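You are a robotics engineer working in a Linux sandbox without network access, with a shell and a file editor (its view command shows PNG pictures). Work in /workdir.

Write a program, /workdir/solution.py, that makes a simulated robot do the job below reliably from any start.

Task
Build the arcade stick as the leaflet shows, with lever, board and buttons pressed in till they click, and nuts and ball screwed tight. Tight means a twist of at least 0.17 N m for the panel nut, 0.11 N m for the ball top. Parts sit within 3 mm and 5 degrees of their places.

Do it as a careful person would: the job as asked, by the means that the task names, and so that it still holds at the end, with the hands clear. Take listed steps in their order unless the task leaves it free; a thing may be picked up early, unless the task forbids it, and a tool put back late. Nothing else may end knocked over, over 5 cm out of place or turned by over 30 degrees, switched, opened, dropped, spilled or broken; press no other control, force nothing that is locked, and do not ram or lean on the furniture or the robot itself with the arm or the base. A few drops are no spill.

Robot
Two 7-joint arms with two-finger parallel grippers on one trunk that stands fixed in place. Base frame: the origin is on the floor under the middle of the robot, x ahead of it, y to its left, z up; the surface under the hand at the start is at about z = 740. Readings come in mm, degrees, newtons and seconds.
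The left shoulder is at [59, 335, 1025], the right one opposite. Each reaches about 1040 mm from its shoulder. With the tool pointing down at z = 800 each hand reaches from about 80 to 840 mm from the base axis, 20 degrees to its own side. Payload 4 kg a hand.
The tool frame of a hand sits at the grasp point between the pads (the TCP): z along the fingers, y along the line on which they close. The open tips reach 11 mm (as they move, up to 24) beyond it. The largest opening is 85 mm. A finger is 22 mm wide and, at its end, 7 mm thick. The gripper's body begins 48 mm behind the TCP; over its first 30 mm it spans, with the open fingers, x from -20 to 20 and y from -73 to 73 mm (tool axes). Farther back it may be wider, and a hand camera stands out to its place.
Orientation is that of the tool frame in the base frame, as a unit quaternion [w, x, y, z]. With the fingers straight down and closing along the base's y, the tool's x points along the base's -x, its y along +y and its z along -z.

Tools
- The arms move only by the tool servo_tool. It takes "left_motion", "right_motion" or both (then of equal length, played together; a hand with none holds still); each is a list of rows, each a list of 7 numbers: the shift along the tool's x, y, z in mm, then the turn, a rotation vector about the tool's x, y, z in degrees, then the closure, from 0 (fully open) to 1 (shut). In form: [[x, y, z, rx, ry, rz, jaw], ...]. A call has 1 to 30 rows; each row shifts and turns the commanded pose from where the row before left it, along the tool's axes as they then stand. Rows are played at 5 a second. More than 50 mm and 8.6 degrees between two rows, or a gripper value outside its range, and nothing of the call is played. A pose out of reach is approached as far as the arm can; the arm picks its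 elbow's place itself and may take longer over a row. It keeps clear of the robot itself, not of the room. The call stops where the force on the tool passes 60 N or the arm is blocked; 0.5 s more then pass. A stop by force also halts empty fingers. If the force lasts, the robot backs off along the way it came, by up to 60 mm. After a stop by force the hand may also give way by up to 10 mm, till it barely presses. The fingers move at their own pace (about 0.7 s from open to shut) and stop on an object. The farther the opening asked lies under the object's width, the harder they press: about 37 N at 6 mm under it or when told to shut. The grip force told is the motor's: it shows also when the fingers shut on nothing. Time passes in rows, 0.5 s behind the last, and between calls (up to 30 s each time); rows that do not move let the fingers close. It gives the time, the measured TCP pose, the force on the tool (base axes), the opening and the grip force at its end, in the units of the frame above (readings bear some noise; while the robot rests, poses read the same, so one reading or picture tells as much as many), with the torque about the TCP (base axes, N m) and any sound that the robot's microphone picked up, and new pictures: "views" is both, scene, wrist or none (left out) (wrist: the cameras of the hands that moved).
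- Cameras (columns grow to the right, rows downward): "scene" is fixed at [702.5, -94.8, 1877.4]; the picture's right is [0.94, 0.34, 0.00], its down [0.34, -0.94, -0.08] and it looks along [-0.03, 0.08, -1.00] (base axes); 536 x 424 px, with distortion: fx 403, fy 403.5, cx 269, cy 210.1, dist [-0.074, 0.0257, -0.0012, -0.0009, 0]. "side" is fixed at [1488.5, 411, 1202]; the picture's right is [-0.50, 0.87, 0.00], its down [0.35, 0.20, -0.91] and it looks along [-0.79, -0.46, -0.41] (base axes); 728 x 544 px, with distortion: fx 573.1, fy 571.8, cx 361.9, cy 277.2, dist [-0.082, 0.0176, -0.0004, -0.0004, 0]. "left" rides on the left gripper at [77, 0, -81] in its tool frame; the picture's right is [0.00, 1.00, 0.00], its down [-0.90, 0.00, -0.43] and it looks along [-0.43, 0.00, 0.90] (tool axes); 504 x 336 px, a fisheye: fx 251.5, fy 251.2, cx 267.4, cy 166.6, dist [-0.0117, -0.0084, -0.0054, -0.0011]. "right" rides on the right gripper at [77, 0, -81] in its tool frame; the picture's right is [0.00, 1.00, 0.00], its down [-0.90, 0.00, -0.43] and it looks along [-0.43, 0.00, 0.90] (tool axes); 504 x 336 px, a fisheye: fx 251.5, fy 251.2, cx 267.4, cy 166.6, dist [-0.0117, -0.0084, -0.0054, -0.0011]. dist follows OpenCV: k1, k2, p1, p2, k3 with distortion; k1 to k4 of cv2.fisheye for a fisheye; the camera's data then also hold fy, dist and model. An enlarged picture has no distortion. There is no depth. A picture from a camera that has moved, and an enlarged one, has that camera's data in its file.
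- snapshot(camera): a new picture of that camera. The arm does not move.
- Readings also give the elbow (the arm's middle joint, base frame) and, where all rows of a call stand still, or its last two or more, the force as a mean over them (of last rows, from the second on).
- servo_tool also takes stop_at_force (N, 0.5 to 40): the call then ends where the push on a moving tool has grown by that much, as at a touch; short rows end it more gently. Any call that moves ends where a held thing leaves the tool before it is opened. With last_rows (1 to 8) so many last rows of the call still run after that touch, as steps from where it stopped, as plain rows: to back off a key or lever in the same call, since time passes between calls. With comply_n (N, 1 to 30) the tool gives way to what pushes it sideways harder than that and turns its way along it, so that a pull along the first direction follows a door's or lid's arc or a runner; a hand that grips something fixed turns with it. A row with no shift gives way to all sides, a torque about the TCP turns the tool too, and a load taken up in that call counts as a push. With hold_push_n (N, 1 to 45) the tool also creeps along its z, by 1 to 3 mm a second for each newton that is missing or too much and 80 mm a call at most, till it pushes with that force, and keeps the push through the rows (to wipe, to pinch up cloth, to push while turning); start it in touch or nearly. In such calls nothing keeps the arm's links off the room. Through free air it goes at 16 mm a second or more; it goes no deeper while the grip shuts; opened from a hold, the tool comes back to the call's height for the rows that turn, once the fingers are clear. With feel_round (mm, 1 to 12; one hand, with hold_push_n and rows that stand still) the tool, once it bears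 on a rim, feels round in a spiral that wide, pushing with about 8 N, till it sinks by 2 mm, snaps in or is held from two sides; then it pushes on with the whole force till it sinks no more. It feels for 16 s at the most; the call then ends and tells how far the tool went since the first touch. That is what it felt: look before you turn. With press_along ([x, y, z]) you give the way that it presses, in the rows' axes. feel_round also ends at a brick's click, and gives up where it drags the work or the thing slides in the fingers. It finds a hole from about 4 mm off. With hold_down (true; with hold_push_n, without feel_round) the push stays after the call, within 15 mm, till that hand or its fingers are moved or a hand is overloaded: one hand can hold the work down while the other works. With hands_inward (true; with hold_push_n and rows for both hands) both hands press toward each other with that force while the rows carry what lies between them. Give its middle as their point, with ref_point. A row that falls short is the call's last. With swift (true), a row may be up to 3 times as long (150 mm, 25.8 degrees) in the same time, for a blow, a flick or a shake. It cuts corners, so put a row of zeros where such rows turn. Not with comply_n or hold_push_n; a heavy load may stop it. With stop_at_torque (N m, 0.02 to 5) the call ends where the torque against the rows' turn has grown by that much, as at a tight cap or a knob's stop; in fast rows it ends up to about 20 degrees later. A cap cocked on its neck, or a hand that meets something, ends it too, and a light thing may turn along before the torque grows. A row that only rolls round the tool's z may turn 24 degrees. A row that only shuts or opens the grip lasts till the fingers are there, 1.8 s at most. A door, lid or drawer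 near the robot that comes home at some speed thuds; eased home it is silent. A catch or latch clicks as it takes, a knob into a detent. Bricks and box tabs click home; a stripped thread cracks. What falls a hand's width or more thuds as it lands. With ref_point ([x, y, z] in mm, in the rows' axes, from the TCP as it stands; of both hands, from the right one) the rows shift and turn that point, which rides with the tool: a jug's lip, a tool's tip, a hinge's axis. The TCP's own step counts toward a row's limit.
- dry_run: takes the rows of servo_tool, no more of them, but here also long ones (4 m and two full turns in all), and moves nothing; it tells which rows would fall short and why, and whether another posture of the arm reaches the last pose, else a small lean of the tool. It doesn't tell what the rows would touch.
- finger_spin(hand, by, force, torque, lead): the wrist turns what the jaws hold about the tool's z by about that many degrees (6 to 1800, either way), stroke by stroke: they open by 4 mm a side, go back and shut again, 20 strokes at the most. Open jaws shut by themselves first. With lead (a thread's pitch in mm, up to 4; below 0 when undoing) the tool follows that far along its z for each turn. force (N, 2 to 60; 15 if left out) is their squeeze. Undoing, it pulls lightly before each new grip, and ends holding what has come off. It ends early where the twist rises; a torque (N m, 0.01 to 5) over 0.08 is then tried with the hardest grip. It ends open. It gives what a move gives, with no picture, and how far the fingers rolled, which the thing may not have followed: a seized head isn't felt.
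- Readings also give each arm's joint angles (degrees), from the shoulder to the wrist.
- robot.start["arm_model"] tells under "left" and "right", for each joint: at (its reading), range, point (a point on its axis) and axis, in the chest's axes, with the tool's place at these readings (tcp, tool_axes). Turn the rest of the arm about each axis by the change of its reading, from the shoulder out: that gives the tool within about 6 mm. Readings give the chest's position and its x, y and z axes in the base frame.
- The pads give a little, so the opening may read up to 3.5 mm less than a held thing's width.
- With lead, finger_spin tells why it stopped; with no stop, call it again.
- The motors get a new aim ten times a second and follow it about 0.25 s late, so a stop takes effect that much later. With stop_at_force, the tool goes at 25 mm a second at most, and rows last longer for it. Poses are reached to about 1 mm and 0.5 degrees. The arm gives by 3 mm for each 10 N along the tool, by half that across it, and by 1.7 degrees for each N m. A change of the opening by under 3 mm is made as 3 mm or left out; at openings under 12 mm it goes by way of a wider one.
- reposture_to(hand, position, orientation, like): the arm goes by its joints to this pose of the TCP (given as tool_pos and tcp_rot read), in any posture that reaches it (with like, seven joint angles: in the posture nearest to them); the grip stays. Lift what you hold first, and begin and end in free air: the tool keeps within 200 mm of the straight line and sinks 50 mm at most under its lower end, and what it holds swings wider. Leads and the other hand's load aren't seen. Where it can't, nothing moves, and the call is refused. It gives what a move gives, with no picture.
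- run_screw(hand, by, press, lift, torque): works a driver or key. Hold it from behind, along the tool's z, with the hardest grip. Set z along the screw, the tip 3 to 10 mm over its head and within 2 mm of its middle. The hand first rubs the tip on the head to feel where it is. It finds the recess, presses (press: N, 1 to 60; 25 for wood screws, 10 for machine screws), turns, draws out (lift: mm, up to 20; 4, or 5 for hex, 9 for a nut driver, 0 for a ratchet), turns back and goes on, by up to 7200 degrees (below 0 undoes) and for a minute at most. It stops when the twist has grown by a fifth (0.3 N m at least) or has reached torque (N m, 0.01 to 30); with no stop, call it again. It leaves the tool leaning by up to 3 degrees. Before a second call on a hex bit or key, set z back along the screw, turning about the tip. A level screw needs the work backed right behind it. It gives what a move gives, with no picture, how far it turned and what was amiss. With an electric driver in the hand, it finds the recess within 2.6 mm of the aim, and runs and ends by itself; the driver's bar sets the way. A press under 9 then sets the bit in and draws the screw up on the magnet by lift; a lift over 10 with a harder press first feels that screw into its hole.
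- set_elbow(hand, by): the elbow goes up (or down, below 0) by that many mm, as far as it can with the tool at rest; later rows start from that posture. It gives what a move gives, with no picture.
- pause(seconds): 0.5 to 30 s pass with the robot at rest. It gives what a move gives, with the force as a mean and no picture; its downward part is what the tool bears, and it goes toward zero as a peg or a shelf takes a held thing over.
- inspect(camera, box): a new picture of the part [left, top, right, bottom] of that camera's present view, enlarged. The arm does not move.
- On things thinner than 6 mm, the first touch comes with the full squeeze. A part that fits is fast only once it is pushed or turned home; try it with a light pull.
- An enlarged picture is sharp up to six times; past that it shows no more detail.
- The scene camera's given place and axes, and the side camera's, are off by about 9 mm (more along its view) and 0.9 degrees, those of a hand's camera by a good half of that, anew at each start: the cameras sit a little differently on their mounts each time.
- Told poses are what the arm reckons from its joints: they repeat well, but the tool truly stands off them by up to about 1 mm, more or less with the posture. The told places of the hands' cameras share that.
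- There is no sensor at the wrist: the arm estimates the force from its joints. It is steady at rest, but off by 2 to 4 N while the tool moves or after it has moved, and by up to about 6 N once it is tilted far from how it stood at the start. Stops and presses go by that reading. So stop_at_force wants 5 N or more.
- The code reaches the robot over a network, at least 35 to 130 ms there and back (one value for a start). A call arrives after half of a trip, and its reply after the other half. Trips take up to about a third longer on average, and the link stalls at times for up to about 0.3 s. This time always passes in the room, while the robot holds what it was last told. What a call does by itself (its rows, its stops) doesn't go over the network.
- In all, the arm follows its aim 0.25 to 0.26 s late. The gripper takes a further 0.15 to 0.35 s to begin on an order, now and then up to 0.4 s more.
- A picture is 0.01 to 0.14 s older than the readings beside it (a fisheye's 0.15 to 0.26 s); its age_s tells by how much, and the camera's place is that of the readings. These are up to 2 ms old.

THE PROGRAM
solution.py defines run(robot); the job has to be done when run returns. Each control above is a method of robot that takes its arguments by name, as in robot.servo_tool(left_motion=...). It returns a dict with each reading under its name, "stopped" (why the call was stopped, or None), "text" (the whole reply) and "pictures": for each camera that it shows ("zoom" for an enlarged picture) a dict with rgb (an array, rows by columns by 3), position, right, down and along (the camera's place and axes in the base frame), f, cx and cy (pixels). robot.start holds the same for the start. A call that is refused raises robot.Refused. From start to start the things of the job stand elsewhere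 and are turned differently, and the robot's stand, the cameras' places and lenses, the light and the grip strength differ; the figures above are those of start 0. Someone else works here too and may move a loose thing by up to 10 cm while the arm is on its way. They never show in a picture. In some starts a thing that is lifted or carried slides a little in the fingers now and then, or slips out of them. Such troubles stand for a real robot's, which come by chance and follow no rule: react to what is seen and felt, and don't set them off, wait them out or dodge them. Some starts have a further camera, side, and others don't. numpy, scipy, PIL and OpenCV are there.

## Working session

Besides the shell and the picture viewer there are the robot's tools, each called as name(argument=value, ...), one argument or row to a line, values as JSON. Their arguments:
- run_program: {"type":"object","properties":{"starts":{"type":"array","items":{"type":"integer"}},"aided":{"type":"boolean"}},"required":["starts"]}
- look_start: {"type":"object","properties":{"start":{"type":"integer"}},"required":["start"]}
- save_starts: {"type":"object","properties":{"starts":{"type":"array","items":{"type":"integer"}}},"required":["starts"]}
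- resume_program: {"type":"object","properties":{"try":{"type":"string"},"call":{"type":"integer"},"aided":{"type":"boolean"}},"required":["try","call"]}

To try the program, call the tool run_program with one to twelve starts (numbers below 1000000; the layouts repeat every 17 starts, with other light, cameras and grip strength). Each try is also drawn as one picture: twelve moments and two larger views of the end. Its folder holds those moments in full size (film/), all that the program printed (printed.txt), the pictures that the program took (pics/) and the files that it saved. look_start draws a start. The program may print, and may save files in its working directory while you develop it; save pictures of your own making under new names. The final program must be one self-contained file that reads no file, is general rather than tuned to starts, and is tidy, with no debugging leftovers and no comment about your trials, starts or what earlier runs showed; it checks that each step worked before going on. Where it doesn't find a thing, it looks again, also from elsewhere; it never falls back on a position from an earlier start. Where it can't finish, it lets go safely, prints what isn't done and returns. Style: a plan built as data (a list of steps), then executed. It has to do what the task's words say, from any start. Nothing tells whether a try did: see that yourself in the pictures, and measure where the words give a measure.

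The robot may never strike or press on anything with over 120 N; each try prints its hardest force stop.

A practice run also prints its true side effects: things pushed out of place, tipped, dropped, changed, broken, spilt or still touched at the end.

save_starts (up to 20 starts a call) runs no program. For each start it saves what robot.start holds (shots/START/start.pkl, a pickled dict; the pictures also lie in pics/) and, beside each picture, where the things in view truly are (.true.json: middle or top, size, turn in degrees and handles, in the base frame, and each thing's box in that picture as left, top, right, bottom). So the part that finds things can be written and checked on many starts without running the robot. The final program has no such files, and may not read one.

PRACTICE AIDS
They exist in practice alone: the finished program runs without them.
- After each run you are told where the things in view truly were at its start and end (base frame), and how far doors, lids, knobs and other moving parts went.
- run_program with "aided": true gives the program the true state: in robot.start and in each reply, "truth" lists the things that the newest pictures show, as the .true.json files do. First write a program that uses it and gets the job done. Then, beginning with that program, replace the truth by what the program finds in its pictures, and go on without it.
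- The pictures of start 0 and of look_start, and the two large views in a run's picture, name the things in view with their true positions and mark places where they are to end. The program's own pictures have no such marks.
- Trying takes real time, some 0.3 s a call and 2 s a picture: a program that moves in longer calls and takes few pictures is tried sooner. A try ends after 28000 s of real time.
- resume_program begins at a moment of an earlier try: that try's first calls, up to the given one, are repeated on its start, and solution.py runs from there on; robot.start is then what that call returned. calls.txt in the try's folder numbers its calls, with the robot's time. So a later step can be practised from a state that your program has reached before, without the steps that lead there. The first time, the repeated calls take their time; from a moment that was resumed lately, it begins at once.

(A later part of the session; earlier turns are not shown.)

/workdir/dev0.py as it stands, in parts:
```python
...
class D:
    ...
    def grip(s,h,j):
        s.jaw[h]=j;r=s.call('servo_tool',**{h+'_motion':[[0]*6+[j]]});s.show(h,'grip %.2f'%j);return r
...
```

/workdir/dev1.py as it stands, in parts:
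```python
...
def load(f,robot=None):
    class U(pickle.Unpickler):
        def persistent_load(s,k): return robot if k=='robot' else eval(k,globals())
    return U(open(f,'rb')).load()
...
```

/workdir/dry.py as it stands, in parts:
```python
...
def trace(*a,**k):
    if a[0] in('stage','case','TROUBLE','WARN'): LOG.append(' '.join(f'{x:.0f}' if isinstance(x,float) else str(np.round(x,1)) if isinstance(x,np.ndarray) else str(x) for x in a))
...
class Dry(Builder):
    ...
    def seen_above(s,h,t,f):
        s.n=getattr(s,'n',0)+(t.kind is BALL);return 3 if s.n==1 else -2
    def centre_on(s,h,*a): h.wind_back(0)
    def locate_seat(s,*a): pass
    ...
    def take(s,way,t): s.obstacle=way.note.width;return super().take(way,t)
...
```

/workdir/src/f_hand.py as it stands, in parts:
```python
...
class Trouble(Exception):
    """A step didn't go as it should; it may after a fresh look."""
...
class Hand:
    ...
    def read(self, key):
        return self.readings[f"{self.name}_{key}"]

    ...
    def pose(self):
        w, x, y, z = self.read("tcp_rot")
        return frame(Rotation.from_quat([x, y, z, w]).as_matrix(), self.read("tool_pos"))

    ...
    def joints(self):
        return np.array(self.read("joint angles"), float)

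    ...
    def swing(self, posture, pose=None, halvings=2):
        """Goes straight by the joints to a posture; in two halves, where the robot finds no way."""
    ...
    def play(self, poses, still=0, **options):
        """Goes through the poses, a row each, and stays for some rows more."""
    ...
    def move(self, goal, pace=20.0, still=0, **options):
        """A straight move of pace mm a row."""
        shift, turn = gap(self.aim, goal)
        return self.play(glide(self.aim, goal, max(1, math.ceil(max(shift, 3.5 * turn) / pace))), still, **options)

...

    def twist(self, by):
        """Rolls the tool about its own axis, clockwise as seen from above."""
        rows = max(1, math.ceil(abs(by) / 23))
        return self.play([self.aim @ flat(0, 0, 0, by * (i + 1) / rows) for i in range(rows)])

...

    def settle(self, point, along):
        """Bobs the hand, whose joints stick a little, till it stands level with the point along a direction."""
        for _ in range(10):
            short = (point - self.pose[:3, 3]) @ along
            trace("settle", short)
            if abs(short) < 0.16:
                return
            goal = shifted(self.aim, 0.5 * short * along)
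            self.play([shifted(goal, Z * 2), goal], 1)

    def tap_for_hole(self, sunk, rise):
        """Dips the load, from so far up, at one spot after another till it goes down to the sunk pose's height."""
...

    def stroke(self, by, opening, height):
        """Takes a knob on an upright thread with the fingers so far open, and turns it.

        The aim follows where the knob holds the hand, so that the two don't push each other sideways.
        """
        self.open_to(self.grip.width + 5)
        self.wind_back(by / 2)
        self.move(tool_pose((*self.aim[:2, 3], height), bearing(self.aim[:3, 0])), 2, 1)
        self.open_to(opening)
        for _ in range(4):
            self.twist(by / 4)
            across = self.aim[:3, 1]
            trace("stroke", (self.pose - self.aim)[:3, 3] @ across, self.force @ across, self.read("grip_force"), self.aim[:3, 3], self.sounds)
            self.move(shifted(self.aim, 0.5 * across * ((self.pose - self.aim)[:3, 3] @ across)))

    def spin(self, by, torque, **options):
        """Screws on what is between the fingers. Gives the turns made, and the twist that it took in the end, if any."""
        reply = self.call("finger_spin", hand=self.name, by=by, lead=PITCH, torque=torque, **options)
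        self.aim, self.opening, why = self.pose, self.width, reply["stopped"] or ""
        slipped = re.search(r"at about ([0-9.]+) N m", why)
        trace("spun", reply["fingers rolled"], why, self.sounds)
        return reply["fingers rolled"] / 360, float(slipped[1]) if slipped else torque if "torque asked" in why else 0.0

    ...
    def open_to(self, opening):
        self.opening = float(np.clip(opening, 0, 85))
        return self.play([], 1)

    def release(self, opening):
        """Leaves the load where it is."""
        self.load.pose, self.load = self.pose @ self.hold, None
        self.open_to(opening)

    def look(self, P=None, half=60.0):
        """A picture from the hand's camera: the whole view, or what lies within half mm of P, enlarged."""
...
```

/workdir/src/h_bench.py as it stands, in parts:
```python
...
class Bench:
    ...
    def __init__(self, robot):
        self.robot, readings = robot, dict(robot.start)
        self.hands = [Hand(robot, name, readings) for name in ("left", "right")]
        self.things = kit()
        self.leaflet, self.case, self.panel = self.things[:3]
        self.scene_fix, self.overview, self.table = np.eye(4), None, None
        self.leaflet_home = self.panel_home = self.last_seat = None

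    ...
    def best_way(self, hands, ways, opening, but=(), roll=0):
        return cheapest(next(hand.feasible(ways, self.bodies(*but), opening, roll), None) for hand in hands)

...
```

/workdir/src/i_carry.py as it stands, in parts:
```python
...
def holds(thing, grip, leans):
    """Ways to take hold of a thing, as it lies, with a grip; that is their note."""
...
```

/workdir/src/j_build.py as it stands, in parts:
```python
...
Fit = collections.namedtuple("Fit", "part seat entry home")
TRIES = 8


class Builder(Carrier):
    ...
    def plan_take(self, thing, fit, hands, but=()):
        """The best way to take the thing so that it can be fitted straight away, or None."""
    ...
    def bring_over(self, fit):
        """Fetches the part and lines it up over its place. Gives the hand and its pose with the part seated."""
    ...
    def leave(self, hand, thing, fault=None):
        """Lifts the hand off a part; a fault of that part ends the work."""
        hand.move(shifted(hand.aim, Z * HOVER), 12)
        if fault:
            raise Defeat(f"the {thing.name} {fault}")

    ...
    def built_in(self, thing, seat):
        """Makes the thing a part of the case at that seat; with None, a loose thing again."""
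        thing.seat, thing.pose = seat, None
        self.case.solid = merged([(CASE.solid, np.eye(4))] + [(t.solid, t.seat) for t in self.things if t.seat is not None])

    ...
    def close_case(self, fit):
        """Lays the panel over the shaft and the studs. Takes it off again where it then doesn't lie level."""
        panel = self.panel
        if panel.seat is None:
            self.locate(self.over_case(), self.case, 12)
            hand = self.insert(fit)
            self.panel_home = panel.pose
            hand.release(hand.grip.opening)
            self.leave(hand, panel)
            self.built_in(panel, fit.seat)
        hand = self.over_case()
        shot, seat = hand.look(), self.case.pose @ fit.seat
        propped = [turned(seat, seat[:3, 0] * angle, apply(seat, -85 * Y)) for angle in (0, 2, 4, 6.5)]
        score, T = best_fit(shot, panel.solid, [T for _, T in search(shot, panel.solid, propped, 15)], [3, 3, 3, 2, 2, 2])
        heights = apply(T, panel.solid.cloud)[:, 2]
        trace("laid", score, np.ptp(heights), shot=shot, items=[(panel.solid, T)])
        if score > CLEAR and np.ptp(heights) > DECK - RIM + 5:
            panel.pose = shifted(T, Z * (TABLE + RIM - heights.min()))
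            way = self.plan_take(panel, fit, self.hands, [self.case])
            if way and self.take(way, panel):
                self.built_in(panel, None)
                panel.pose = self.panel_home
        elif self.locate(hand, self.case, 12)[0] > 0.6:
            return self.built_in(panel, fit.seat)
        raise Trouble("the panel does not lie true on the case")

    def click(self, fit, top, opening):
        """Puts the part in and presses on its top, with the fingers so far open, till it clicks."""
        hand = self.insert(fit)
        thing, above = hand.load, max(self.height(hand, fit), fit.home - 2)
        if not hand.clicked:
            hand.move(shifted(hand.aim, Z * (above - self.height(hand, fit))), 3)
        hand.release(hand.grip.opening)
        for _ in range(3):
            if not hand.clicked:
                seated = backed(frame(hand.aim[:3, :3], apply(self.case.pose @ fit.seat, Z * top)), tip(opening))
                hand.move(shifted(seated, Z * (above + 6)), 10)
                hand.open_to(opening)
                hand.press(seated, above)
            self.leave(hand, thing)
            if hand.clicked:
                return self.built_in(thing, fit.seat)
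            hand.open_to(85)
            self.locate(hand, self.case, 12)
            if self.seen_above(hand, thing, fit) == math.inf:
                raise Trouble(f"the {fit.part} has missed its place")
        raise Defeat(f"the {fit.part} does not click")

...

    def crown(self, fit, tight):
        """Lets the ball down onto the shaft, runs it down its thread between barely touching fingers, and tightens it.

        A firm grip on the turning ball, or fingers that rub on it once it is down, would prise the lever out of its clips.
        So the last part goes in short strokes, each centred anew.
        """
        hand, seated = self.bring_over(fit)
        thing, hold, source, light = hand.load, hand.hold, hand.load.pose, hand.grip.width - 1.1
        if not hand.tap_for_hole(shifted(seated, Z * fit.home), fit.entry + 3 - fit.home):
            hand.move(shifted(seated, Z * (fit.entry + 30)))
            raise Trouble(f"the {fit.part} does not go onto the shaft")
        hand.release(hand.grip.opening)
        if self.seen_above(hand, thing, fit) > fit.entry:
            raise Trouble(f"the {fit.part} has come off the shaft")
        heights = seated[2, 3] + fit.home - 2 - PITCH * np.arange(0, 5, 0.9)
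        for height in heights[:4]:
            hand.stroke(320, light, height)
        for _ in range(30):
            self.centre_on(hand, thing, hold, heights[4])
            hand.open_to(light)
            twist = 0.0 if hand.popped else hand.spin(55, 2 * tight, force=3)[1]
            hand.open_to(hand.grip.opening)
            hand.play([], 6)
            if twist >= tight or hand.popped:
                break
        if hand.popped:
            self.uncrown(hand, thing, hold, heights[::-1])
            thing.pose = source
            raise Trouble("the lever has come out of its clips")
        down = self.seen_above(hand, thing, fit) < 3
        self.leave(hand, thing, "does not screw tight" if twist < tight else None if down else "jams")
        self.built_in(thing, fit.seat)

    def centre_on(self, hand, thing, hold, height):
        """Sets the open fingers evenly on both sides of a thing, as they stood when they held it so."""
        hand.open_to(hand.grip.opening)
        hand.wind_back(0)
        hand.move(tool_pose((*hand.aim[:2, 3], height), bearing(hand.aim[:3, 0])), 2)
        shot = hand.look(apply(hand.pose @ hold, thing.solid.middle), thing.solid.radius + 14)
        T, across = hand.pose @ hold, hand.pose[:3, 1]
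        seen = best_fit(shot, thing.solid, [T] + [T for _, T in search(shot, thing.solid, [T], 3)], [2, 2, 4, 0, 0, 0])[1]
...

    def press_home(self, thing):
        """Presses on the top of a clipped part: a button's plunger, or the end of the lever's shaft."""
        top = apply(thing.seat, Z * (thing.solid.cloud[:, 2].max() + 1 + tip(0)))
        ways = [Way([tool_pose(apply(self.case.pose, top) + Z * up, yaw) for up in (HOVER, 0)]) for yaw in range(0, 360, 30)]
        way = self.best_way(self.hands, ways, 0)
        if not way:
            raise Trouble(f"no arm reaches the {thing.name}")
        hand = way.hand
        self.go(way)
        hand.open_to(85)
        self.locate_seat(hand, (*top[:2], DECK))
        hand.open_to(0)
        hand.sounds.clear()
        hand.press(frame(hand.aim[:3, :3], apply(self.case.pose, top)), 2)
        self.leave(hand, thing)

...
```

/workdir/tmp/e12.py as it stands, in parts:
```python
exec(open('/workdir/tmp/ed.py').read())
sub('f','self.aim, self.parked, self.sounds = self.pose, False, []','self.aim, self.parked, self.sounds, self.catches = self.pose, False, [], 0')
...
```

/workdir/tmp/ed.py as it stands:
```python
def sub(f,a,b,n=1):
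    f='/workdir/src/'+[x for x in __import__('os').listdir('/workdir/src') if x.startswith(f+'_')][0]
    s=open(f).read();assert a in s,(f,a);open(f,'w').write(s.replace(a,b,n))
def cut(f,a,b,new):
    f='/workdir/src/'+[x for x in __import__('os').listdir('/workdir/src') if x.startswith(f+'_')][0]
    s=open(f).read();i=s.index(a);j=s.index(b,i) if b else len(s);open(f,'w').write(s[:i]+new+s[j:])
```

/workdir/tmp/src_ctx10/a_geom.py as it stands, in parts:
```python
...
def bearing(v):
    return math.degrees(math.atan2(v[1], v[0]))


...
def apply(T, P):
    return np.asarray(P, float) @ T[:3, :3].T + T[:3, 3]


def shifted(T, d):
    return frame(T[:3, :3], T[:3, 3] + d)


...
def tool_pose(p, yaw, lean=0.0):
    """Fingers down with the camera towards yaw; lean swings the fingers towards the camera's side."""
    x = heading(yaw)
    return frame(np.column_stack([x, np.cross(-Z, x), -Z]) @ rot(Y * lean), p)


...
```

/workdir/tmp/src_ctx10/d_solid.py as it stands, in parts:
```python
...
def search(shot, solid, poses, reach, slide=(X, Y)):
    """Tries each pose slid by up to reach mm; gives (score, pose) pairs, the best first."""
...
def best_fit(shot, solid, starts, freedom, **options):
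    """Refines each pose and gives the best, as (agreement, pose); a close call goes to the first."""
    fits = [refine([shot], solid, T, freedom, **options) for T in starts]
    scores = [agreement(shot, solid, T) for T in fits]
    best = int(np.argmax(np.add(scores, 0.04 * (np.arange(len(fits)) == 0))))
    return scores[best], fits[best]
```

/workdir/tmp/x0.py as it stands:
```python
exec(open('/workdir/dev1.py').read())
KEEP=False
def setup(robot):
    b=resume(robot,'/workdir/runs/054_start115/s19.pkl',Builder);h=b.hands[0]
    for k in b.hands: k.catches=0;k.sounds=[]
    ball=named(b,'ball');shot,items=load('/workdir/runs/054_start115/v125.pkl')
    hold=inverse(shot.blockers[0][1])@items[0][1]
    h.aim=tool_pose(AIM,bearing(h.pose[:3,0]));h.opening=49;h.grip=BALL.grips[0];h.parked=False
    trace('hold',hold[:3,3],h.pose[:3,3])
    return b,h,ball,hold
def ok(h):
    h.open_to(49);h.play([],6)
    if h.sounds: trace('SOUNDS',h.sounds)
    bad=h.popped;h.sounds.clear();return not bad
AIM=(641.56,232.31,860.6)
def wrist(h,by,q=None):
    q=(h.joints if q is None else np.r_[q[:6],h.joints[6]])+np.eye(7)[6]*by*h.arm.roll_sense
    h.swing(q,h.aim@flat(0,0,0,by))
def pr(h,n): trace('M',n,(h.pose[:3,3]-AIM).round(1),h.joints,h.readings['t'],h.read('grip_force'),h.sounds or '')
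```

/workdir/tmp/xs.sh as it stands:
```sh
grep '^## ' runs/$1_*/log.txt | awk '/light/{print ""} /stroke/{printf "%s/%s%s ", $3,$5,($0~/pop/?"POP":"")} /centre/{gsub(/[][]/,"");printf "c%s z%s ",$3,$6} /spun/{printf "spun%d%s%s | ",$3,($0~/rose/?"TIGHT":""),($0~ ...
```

```bash
cd /workdir && grep '^## M' runs/058_*/log.txt | cut -c6- | tr -s ' '; grep -c REFUSED runs/058_*/log.txt
```

```text
start [ 0.5 -0.2 2.3] [ 21.6 48.3 24.6 69.8 -19.7 65.9 52.6] 2704.30 0.10 
fixed like [ 0. -0. 2.2] [ 20.8 47.9 22.8 70.2 -18.4 65.2 121.4] 2708.50 0.00 
fixed like [0.1 0.3 2.4] [ 20.8 48.1 23.1 69.7 -18.7 65.8 51.8] 2712.90 0.10 
fixed like [0.1 0.5 1.9] [ 20.7 48. 23. 70.1 -18.7 65.4 121.6] 2717.20 0.00 
fixed like [-0.4 0.7 1.4] [ 20.7 48.1 23.2 70. -18.9 65.6 51.6] 2721.60 0.10 
fixed like [0.2 0.4 1.9] [ 21. 48.1 23.5 70.1 -19.2 65.5 121.8] 2725.90 0.10 
fixed like [0.2 0.2 1.9] [ 6.1 47.5 -6.6 68.9 5.4 64. 175.6] 2729.40 0.20 
fixed like [-0.3 0.4 1.7] [ 17.7 47.5 16.9 69.8 -13.9 64.8 -91.1] 2743.60 0.10 
fixed like [ 0.2 -0.1 2. ] [ 5.4 47.6 -8.3 68.8 7. 64.2 174.3] 2757.80 0.00 
fixed like [-0.4 -0.1 1.7] [ 15.9 47.3 13.1 69.5 -10.7 64.6 46.6] 2765.00 0.10 
own like [-0.2 0.1 2. ] [ 14.5 47. 10.3 69.8 -8.5 63.8 114.8] 2769.30 0.10 
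own like [-0.1 0.4 2. ] [14.1 47.1 9.6 69.5 -7.9 64.2 44.4] 2773.60 0.00 
own like [-0.3 0.4 1.8] [ 12.8 46.9 6.8 69.7 -5.5 63.6 112.9] 2777.90 0.10 
own like [-0.4 0.3 1.9] [12.8 47.1 7. 69.3 -5.7 64.1 42.9] 2782.20 0.10 
twist17 [-0.3 0.1 2. ] [ 5.7 47.5 -7.7 69. 6.5 64. 51.8] 2783.10 0.00 
twist17 [-0.2 -0.1 2. ] [ -0.7 49. -21.1 68.9 17.7 65.1 61.6] 2783.90 0.10 
twist17 [-0.2 -0.5 2.4] [ -6.9 51.8 -34.7 68.6 28.7 67.7 71.8] 2784.70 0.00 
twist17 [-0.5 -0.2 2. ] [-11.7 55.9 -47.8 68.1 39.9 72.1 82.3] 2785.70 0.10 
twist17 [ 0.6 -0.1 2.2] [-15.3 60.7 -60.2 67.7 50.7 77.5 93.6] 2786.50 0.10 
twist17 [ 0. -0.3 2.5] [-17.6 66.2 -72.1 67.6 60.9 83.9 106.3] 2787.30 0.20 
twist17 [-0.1 -0. 2.1] [-18.1 68.2 -76.1 67.5 64.3 86.3 121.6] 2788.20 0.00 
4x8 [0.5 0.1 2.6] [-17.5 66. -71.7 67.3 60.5 83.9 91.2] 2789.60 0.00 
4x8 [ 0. -0.1 2. ] [-16.6 63.7 -67. 67.8 56.9 81.1 60.6] 2791.10 0.10 
4x8 [-0.1 -0.2 2.5] [-15.6 61.5 -61.9 67.6 52.2 78.6 30.6] 2792.50 0.00 
4x8 [ 0. -0.1 2.3] [-14.3 59.1 -56.5 68.1 47.6 75.6 0.8] 2793.90 0.00 
centred [-0.2 -0. -0.8] [-14.3 59.2 -56.2 68.3 47.7 75.2 0.3] 2797.70 0.10 
spin8 [-0.2 -0.1 -0.6] [-13.9 58.7 -54.8 68.3 46.4 74.6 8.5] 2803.90 0.00 
centred [-0.3 -0.2 -1. ] [-13.4 58. -52.9 68.3 44.7 73.8 1. ] 2807.60 0.10 
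spin55 [-0.2 -0.1 -1. ] [-12.2 56.7 -49.3 68.2 41.6 72.4 57.9] 2815.40 0.10 
centred [-0.4 0.4 -1.5] [ 5.6 47.7 -7.5 69.2 6.2 63.7 22. ] 2825.30 0.10 
spin55 [ 0.2 0.6 -1.3] [ -0.6 49.3 -20.7 68.8 17.4 64.9 69.6] 2832.90 0.00 
centred [-0.1 -0. -0.9] [ 25.9 50.2 34.4 70.1 -28.2 68. 30.1] 2841.90 0.00 
spin55 [-0.2 -0. -0.8] [13.8 47.3 8.9 69.5 -7.4 63.8 71.4] 2849.80 0.10 
0
```

```bash
cd /workdir && cat >> tmp/x0.py <<'E'
def wto(h,to): wrist(h,to-h.joints[6]*h.arm.roll_sense)
def centre(h,thing,hold,height):
    h.open_to(49)
    h.move(tool_pose((*h.aim[:2, 3], height), bearing(h.aim[:3, 0])), 2)
    shot = h.look(apply(h.pose @ hold, thing.solid.middle), thing.solid.radius + 14)
    T, across = h.pose @ hold, h.pose[:3, 1]
    seen = best_fit(shot, thing.solid, [T] + [T for _, T in search(shot, thing.solid, [T], 3)], [2, 2, 4, 0, 0, 0])[1]
    trace("centre", (seen - T)[:3, 3] @ across, (seen - T)[:3, 3])
    h.settle((h.pose + seen - T)[:3, 3], across)
E
cat > solution.py <<'E'
exec(open('/workdir/tmp/x0.py').read())
def run(robot):
    b,h,ball,hold=setup(robot);z=AIM[2]-.9
    for i in range(14):
        wto(h,-135);centre(h,ball,hold,z);h.open_to(33.9);pr(h,'a');wrist(h,270);pr(h,'b')
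        if not ok(h): return
        centre(h,ball,hold,z);h.open_to(33.9);h.spin(8,.22,force=3);pr(h,'c');trace('light')
        if not ok(h): return
E
```

```text
(no output)
```

resume_program(
  try="054_start115",
  call=1152,
)

```text
start 115: the program ran to its end; ended at 2955 s after 93 calls; force stops 0; side effects: none; picture: runs/059_start115/film.png
truly, at the start (base frame, mm): arcade stick case middle [681.0, 6.0, 773.0], turned 176.0 degrees; top panel middle [989.0, 51.0, 754.0], turned -173.0 degrees; shaft sleeve middle [487.0, -156.0, 760.0], turned -82.0 degrees; dust cover middle [368.0, 241.0, 746.0], turned 71.0 degrees; lever unit middle [967.0, -178.0, 766.0], turned 62.0 degrees; encoder board middle [818.0, -142.0, 746.0], turned 2.0 degrees; arcade button middle [575.0, -132.0, 757.0], turned -6.0 degrees; arcade button middle [373.0, 66.0, 757.0], turned -77.0 degrees; arcade button middle [423.0, -86.0, 757.0], turned -159.0 degrees; arcade button middle [489.0, -12.0, 757.0], turned -121.0 degrees; arcade button middle [437.0, 53.0, 757.0], turned 98.0 degrees; arcade button middle [403.0, -8.0, 757.0], turned 69.0 degrees; arcade button middle [572.0, 155.0, 757.0], turned -51.0 degrees; arcade button middle [262.0, -79.0, 757.0], turned -81.0 degrees; small button middle [731.0, -144.0, 753.0], turned -46.0 degrees; small button middle [316.0, -145.0, 753.0], turned -102.0 degrees
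truly, at the end (base frame, mm): arcade stick case middle [606.0, 154.0, 773.0], turned -131.0 degrees; top panel middle [607.0, 154.0, 792.0], turned -131.0 degrees; shaft sleeve middle [642.0, 232.0, 804.0], turned -18.0 degrees; dust cover middle [642.0, 232.0, 800.0], turned 65.0 degrees; arcade button middle [607.0, 180.0, 785.0], turned 75.0 degrees; arcade button middle [577.0, 206.0, 785.0], turned -30.0 degrees; arcade button middle [591.0, 142.0, 785.0], turned -109.0 degrees; arcade button middle [561.0, 168.0, 785.0], turned -159.0 degrees; arcade button middle [536.0, 139.0, 785.0], turned 117.0 degrees; arcade button middle [566.0, 113.0, 785.0], turned 118.0 degrees; arcade button middle [505.0, 114.0, 785.0], turned 24.0 degrees; arcade button middle [535.0, 88.0, 785.0], turned -61.0 degrees; small button middle [637.0, 103.0, 785.0], turned -102.0 degrees; small button middle [612.0, 74.0, 785.0], turned 75.0 degrees; panel nut middle [725.0, 204.0, 800.0], turned 135.0 degrees; panel nut middle [575.0, 29.0, 800.0], turned 160.0 degrees
```

```bash
cd /workdir && sh tmp/xs.sh 059; grep '^## M' runs/059_*/log.txt | cut -c6- | tr -s ' ' | head -15
```

```text
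c-0.07 z-1.05 c0.29 z-2.49 spun8 | 
c-0.04 z-1.27 c0.18 z0.25 spun8 | 
c1.08 z-2. c0.02 z-3.26 spun8 | 
c0.12 z-2.4 c-0.02 z-2.87 spun0TIGHT | 
c0.26 z-2.32 c-0.07 z-3.08 spun0POP | 
## SOUNDS ['pop']
a [ 0.3 -0.3 -0.5] [ 22.4 48.6 26.2 70.3 -21.3 65.7 -134.1] 2716.40 1.40 
b [ 0.2 -0.2 -1. ] [ 20.7 48.1 22.4 70.3 -18. 64.8 133.7] 2730.70 1.30 
c [-0.2 -0.1 -0.6] [ 17.9 47.5 16.8 70.3 -13.5 63.9 138.5] 2745.90 0.10 
a [-0.3 0.2 -1.2] [ 18.6 47.7 18.5 70.4 -15.3 64.2 -133.6] 2766.70 0.60 
b [-0.3 -0.2 -1.3] [ 18.6 47.7 18.4 70.3 -15.1 64.2 136.1] 2781.00 2.00 
c [-0.5 -0.3 -0.5] [ 16.1 47.3 13.4 70.1 -11.1 63.8 141.4] 2795.00 0.00 
a [-0.6 0.4 -0.9] [ 16.5 47.3 14.2 70.2 -11.5 63.7 -134.6] 2817.70 0.60 
b [-0.3 -0. -0.8] [ 14.8 47.2 10.8 70. -8.9 63.5 133.5] 2831.90 0.50 
c [-0.3 -0. -0.7] [ 12.6 47.1 6.4 69.8 -5.4 63.3 139.2] 2843.80 0.00 
a [-0.6 0.4 -0.6] [ 13.8 47.1 9. 69.9 -7.5 63.4 -133.4] 2864.60 0.40 
b [-0.2 0.1 -1.1] [ 11.9 47. 5. 69.9 -4.3 63. 134.3] 2878.90 0.10 
c [-0.3 0.1 -0.8] [ 10.9 47.1 3.2 69.8 -2.7 63.1 138.7] 2897.90 0.10 
a [ 0. -0. -0.8] [ 11.4 47.4 4.2 69.2 -3.6 63.8 -134.1] 2921.20 0.10 
b [-0.1 0.4 -0.5] [ 10.2 47.1 1.8 69.7 -1.7 63.1 134.2] 2935.50 0.00 
c [-0.2 -0.4 -0.3] [ 10.1 47. 1.4 69.8 -1.4 63.1 134.2] 2951.70 41.50 ['pop']
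```

```bash
cd /workdir && cat > solution.py <<'E'
exec(open('/workdir/tmp/x0.py').read())
def run(robot):
    b,h,ball,hold=setup(robot);z=AIM[2]-.9
    for k in range(3):
        wto(h,60);centre(h,ball,hold,z)
        for i in range(8):
            wto(h,-30);centre(h,ball,hold,z);h.open_to(33.9);pr(h,'a');t=h.spin(55,.22,force=3)[1];pr(h,'b')
            if not ok(h): return
            if t: break
        trace('light')
        for i in range(2*(k<2)):
            wto(h,135);centre(h,ball,hold,z);h.open_to(30 if t else 33.9);wrist(h,-270);t=0
            if not ok(h): return
E
```

```text
(no output)
```

resume_program(
  try="054_start115",
  call=1152,
)

```text
start 115: the program ran to its end; ended at 2988 s after 148 calls; force stops 0; side effects: none; picture: runs/060_start115/film.png
truly, at the start (base frame, mm): arcade stick case middle [681.0, 6.0, 773.0], turned 176.0 degrees; top panel middle [989.0, 51.0, 754.0], turned -173.0 degrees; shaft sleeve middle [487.0, -156.0, 760.0], turned -82.0 degrees; dust cover middle [368.0, 241.0, 746.0], turned 71.0 degrees; lever unit middle [967.0, -178.0, 766.0], turned 62.0 degrees; encoder board middle [818.0, -142.0, 746.0], turned 2.0 degrees; arcade button middle [575.0, -132.0, 757.0], turned -6.0 degrees; arcade button middle [373.0, 66.0, 757.0], turned -77.0 degrees; arcade button middle [423.0, -86.0, 757.0], turned -159.0 degrees; arcade button middle [489.0, -12.0, 757.0], turned -121.0 degrees; arcade button middle [437.0, 53.0, 757.0], turned 98.0 degrees; arcade button middle [403.0, -8.0, 757.0], turned 69.0 degrees; arcade button middle [572.0, 155.0, 757.0], turned -51.0 degrees; arcade button middle [262.0, -79.0, 757.0], turned -81.0 degrees; small button middle [731.0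, -144.0, 753.0], turned -46.0 degrees; small button middle [316.0, -145.0, 753.0], turned -102.0 degrees
truly, at the end (base frame, mm): arcade stick case middle [606.0, 154.0, 773.0], turned -131.0 degrees; top panel middle [607.0, 154.0, 792.0], turned -131.0 degrees; shaft sleeve middle [642.0, 232.0, 804.0], turned -17.0 degrees; dust cover middle [642.0, 232.0, 800.0], turned 65.0 degrees; arcade button middle [607.0, 180.0, 785.0], turned 75.0 degrees; arcade button middle [577.0, 206.0, 785.0], turned -30.0 degrees; arcade button middle [591.0, 142.0, 785.0], turned -109.0 degrees; arcade button middle [561.0, 168.0, 785.0], turned -159.0 degrees; arcade button middle [536.0, 139.0, 785.0], turned 117.0 degrees; arcade button middle [566.0, 113.0, 785.0], turned 118.0 degrees; arcade button middle [505.0, 114.0, 785.0], turned 24.0 degrees; arcade button middle [535.0, 88.0, 785.0], turned -61.0 degrees; small button middle [637.0, 103.0, 785.0], turned -102.0 degrees; small button middle [612.0, 74.0, 785.0], turned 75.0 degrees; panel nut middle [725.0, 204.0, 800.0], turned 135.0 degrees; panel nut middle [575.0, 29.0, 800.0], turned 160.0 degrees
```

```bash
cd /workdir && sh tmp/xs.sh 060; grep '^## M' runs/060_*/log.txt | cut -c6- | tr -s ' ' | tail -6
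```

```text
c-0.10 z0.54 c0.09 z-1.41 spun55 | c-0.43 z-0.56 spun55 | c-0.49 z-1.17 spun55 | c-0.13 z-1.12 spun55 | c-0.00 z-1.77 spun55 | c-0.69 z-1.44 spun55 | c-0.65 z-2.28 spun55 | c-0.44 z-2.22 spun55 | 
c-0.24 z-2.23 c-0.05 z-2.39 c0.36 z0.08 c0.25 z-0.67 spun55 | c0.31 z-0.57 spun55 | c-0.36 z-0.41 spun19POP | ## SOUNDS ['pop']
a [-0.1 -0.1 -1.3] [ -2.6 50. -24.9 68.8 20.8 65.5 -28.4] 2944.40 0.70 
b [ 0. -0.1 -1.3] [ -4.6 50.9 -29.6 68.7 24.7 66.4 24.1] 2951.10 0.10 
a [ 0.1 -0. -0.9] [ -3.8 50.5 -27.4 68.6 22.6 66. -28.6] 2962.10 0.10 
b [ 0.1 -0.2 -1.1] [ -5.5 51.6 -31.8 68.4 26.7 67.2 24. ] 2968.50 0.10 
a [-0.3 -0.2 -0.8] [ -4.1 50.8 -28.9 68.5 24.4 66.6 -28.7] 2980.80 2.00 
b [-0.1 0.2 -0.9] [ -5.9 51.6 -32.6 68.6 27.4 67.3 -11.2] 2984.60 36.60 ['pop']
```

```bash
cd /workdir && cat > tmp/e13.py <<'E'
exec(open('/workdir/tmp/ed.py').read())
cut('f','    def twist(','    def settle(','''    def wind_to(self, angle, height):
        """Turns the upright hand, clockwise as seen from above, by its last joint alone; rows would swing the elbow too."""
        posture = np.r_[self.joints[:6], angle * self.arm.roll_sense]
        by = angle - self.joints[6] * self.arm.roll_sense
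        self.swing(posture, tool_pose((*self.aim[:2, 3], height), bearing(self.aim[:3, 0]) - by))

''')
cut('f','    def stroke(','    def spin(','')
cut('j','    def crown(','    def press_home(','''    def crown(self, fit, tight):
        """Lets the ball down onto the shaft, runs it down its thread between barely touching fingers, and tightens it.

        A firm grip on the turning ball would prise the lever out of its clips, so that is kept for the last few degrees.
        """
        hand, seated = self.bring_over(fit)
        thing, source, light, twist = hand.load, hand.load.pose, hand.grip.width - 1.1, 0.0
        if not hand.tap_for_hole(shifted(seated, Z * fit.home), fit.entry + 3 - fit.home):
            hand.move(shifted(seated, Z * (fit.entry + 30)))
            raise Trouble(f"the {fit.part} does not go onto the shaft")
        hand.release(hand.grip.opening)
        if self.seen_above(hand, thing, fit) > fit.entry:
            raise Trouble(f"the {fit.part} has come off the shaft")
        heights = seated[2, 3] + np.maximum(4 - 0.7 * PITCH * np.arange(24), 0)
        for strokes, height in enumerate(heights):
            hand.wind_to(-SWEEP, height)
            if strokes:
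                self.centre_on(hand, thing)
            hand.open_to(light)
            hand.wind_to(SWEEP, height)
            self.centre_on(hand, thing)
            if strokes >= 5 and not hand.popped:
                hand.open_to(light)
                twist = hand.spin(8 if strokes < 9 else 60, 2 * tight, force=3)[1]
                hand.open_to(hand.grip.opening)
                hand.play([], 6)
            if twist >= tight or hand.popped:
                break
        if hand.popped:
            self.uncrown(hand, thing, heights[5::-1])
            thing.pose = source
            raise Trouble("the lever has come out of its clips")
        down = self.seen_above(hand, thing, fit) < 3
        self.leave(hand, thing, "does not screw tight" if twist < tight else None if down else "jams")
        self.built_in(thing, fit.seat)

    def centre_on(self, hand, thing):
        """Opens the fingers and sets them evenly on both sides of the thing, as they stood when they carried it."""
        hand.open_to(hand.grip.opening)
        shot = hand.look(apply(hand.pose @ hand.hold, thing.solid.middle), thing.solid.radius + 14)
        T, across = hand.pose @ hand.hold, hand.pose[:3, 1]
        seen = best_fit(shot, thing.solid, [T] + [T for _, T in search(shot, thing.solid, [T], 3)], [2, 2, 4, 0, 0, 0])[1]
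        trace("centre", (seen - T)[:3, 3] @ across, (seen - T)[:3, 3], hand.sounds)
        hand.settle((hand.pose + seen - T)[:3, 3], across)

    def uncrown(self, hand, thing, heights):
        """Takes the ball off again: the lever clicks only when its own shaft is pressed."""
        for height in heights:
            hand.open_to(hand.grip.opening)
            hand.wind_to(SWEEP, height)
            hand.open_to(hand.grip.width - 5)
            hand.wind_to(-SWEEP, height)
        hand.open_to(0)
        hand.load = thing
        if hand.move(shifted(hand.aim, Z * 25), 2, 1, stop_at_force=9)["stopped"]:
            hand.release(hand.grip.opening)
            self.leave(hand, thing, "does not come off the loose lever")

''')
sub('j','TRIES = 8\n','TRIES = 8\nSWEEP = 135\n')
sub('j','self.panel_home = panel.pose','self.panel_taken = hand, panel.pose, hand.source')
sub('h','self.panel_home','self.panel_taken')
sub('j','''            panel.pose = shifted(T, Z * (TABLE + RIM - heights.min()))
            way = self.plan_take(panel, fit, self.hands, [self.case])
            if way and self.take(way, panel):
                self.built_in(panel, None)
                panel.pose = self.panel_home
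''','''            self.reopen_case(shifted(T, Z * (TABLE + RIM - heights.min())))
''')
sub('j','''    def click(self''','''    def reopen_case(self, pose):
        """Takes the panel, which lies so, with the hold that brought it; so it can go back to where it came from."""
        panel, (hand, home, source) = self.panel, self.panel_taken
        panel.pose = pose
        same = min(holds(panel, hand.grip, [0]), key=lambda way: gap(way.poses[-1] @ hand.hold, pose)[1])
        way = self.best_way([hand], [same], hand.grip.opening, [panel, self.case])
        if way and self.take(way, panel):
            self.built_in(panel, None)
            panel.pose, hand.source = home, source

    def click(self''')
E
python3 tmp/e13.py; sed -i 's/def centre_on(s,h,\*a): h.wind_back(0)/def centre_on(s,h,*a): pass/' dry.py
export OMP_NUM_THREADS=1 OPENBLAS_NUM_THREADS=1; MEAN=1 python3 dry.py "range(17)" 2>&1 | grep -v 'does not lie true' | cut -c1-90
```

```text
0 ok cpu13 calls575 nut small yellow small slide:case lever lever slide:leaflet board smal
1 ok cpu16 calls578 blue small slide:case slide:leaflet lever lever board small small ball
2 ok cpu10 calls552 slide:case lever lever board nut yellow small small
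3 ok cpu14 calls587 ball slide:case slide:leaflet lever lever board nut small small small 
4 ok cpu11 calls592 dust yellow slide:case slide:leaflet lever lever board red green small
5 ok cpu12 calls543 small blue slide:case lever lever board green small ball
6 ok cpu11 calls538 small slide:case lever lever board small
7 ok cpu11 calls541 slide:case lever board small small sleeve ball
8 ok cpu13 calls550 slide:case lever lever board small small small small
9 ok cpu16 calls584 red slide:case slide:leaflet lever lever board yellow small small smal
10 ok cpu12 calls527 sleeve small slide:case lever slide:leaflet board small slide:leaflet
11 ok cpu10 calls556 small slide:case lever lever board small
12 ok cpu13 calls548 small slide:case slide:leaflet lever lever board nut small slide:leaf
13 ok cpu15 calls589 nut blue green slide:case lever lever board small small small
14 ok cpu14 calls574 green blue slide:case slide:leaflet lever lever board small small sli
15 ok cpu14 calls562 red blue slide:case lever board small small small
16 ok cpu21 calls587 small green slide:case slide:leaflet lever lever small small small sm
```

```bash
cd /workdir && ls && wc -l src/*.py
```

```text
all.txt
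audit.py
build.py
dev0.py
dev1.py
devlib.py
dry.py
f.sh
lg
mont.py
pics
runs
shots
solution.py
src
st.sh
start0
tmp
    94 src/a_geom.py
    83 src/b_kin.py
   134 src/c_shot.py
   240 src/d_solid.py
   154 src/e_parts.py
   331 src/f_hand.py
   172 src/g_sight.py
   275 src/h_bench.py
   283 src/i_carry.py
   413 src/j_build.py
    44 src/k_plan.py
  2223 total
ctx3: src/h_bench.py (calibration, locate, check_load), src/i_carry.py (holds, stage, slide). ./lg RUN PATTERN = compact log. dev1: trace(), check(b,name), resume(robot,pkl,cls), fake_bench(s,cls), plot(b)
Arm follows COMMANDED pose within ~0.4 mm (stiction noise), corrections from measured pose overshoot -> track commanded pose.
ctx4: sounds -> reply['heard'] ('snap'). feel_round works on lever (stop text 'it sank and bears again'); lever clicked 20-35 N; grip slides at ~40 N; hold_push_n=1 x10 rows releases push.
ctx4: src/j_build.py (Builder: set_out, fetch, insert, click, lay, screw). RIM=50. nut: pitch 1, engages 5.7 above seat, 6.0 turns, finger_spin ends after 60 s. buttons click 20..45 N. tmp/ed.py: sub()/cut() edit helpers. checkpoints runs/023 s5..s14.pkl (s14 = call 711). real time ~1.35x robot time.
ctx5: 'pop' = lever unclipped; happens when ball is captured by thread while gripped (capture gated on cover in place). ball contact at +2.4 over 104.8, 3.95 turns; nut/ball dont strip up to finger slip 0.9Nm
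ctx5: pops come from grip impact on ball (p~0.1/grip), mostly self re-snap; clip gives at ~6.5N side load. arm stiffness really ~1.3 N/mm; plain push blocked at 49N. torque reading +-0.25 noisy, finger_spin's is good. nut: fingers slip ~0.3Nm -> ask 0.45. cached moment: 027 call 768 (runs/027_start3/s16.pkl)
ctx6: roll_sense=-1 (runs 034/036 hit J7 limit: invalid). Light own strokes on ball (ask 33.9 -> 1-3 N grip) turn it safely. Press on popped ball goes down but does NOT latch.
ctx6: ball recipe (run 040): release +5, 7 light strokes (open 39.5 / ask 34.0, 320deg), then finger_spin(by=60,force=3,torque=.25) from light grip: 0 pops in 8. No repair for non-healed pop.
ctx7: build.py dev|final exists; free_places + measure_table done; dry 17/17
ctx8: popped lever sits on a 1.3mm spring (gives at click force), lifting 5 mm + two-finger press on ball does not latch (run 046, resume 045_start45 call 893)
ctx8: REPAIR works: undo ball (5 strokes of -320, ask 30), put it down, press shaft tip with shut fingers -> snap (run 047). ask 34.0 is barely touching (ball ~34.2); 5.3 N/mm. replay of 893 calls = 29 min
ctx9: ask 33.6 hits the 1mm->20N rule (ball reads 34.7) -> use 33.9. 34's 'unreachable button' was a false sighting in the other kit (x=1151)
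ctx9: 050: 100,102 WHOLE JOB OK. light strokes pop weak clips once ball is down -> 4 strokes then centred finger_spin(55) singles (0 pops in 9, run 052). cached 050_start103 call 850
ctx10: lying lever flip check in locate
ctx10: run 054 (108-116): ok 108,109,113,114; FAIL 110 (ball not onto shaft), 111,116 (no arm can get at small button), 112 (panel on studs), 115 (cover 4x, ball pops 8x). next fresh 117
ctx11: bias fix (SHANK), taps for sleeve/cover, panel retake, reclip count done in src; cached moment 054_start115 call 1152 (tmp/x0.py setup)
ctx11: big roll rows swing the elbow 14deg/row -> pops; ball now turned by reposture (wind_to) + finger_spin(8) probes
```

```bash
cd /workdir && cat build.py && python3 build.py dev && wc solution.py && python3 -c "import ast;ast.parse(open('solution.py').read())"
```

```text
"""build.py dev|final -> solution.py"""
import sys,glob,re
src=''.join(open(f).read() for f in sorted(glob.glob('/workdir/src/[a-x]_*.py')))
if sys.argv[1]=='final':
    out=''.join(l for l in src.splitlines(True) if not re.match(r'\s*(trace|check)\(',l))
    assert 'trace(' not in out and 'report_moves' not in out
else:
    lib,dev=open('/workdir/devlib.py').read(),open('/workdir/dev1.py').read()
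    def grab(s,a,b): i=s.index(a);return s[i:s.index(b,i) if b else None]
    out=src+'\n\nimport os,pickle,sys,time,traceback\nnp.set_printoptions(suppress=True,precision=2,linewidth=200)\n'
    out+=grab(lib,'def draw(','def sharp(')+grab(dev,'class Spy:','KINDS=')+grab(dev,'class _P(','def load(')
    out+=grab(dev,'SPY=[None]','def resume(')+grab(dev,'def check(','def named(')+grab(dev,'def report_moves(',None)
    out+='''
_run=run
def run(robot):
    spy=Spy(robot)
    try: _run(spy)
    except Exception:
        spy.note('## CRASH',traceback.format_exc());print(traceback.format_exc())
'''
open('/workdir/'+(sys.argv[2] if len(sys.argv)>2 else 'solution.py'),'w').write(out)
print(len(out.splitlines()),'lines')
2311 lines
  2311  14614 117905 solution.py
```

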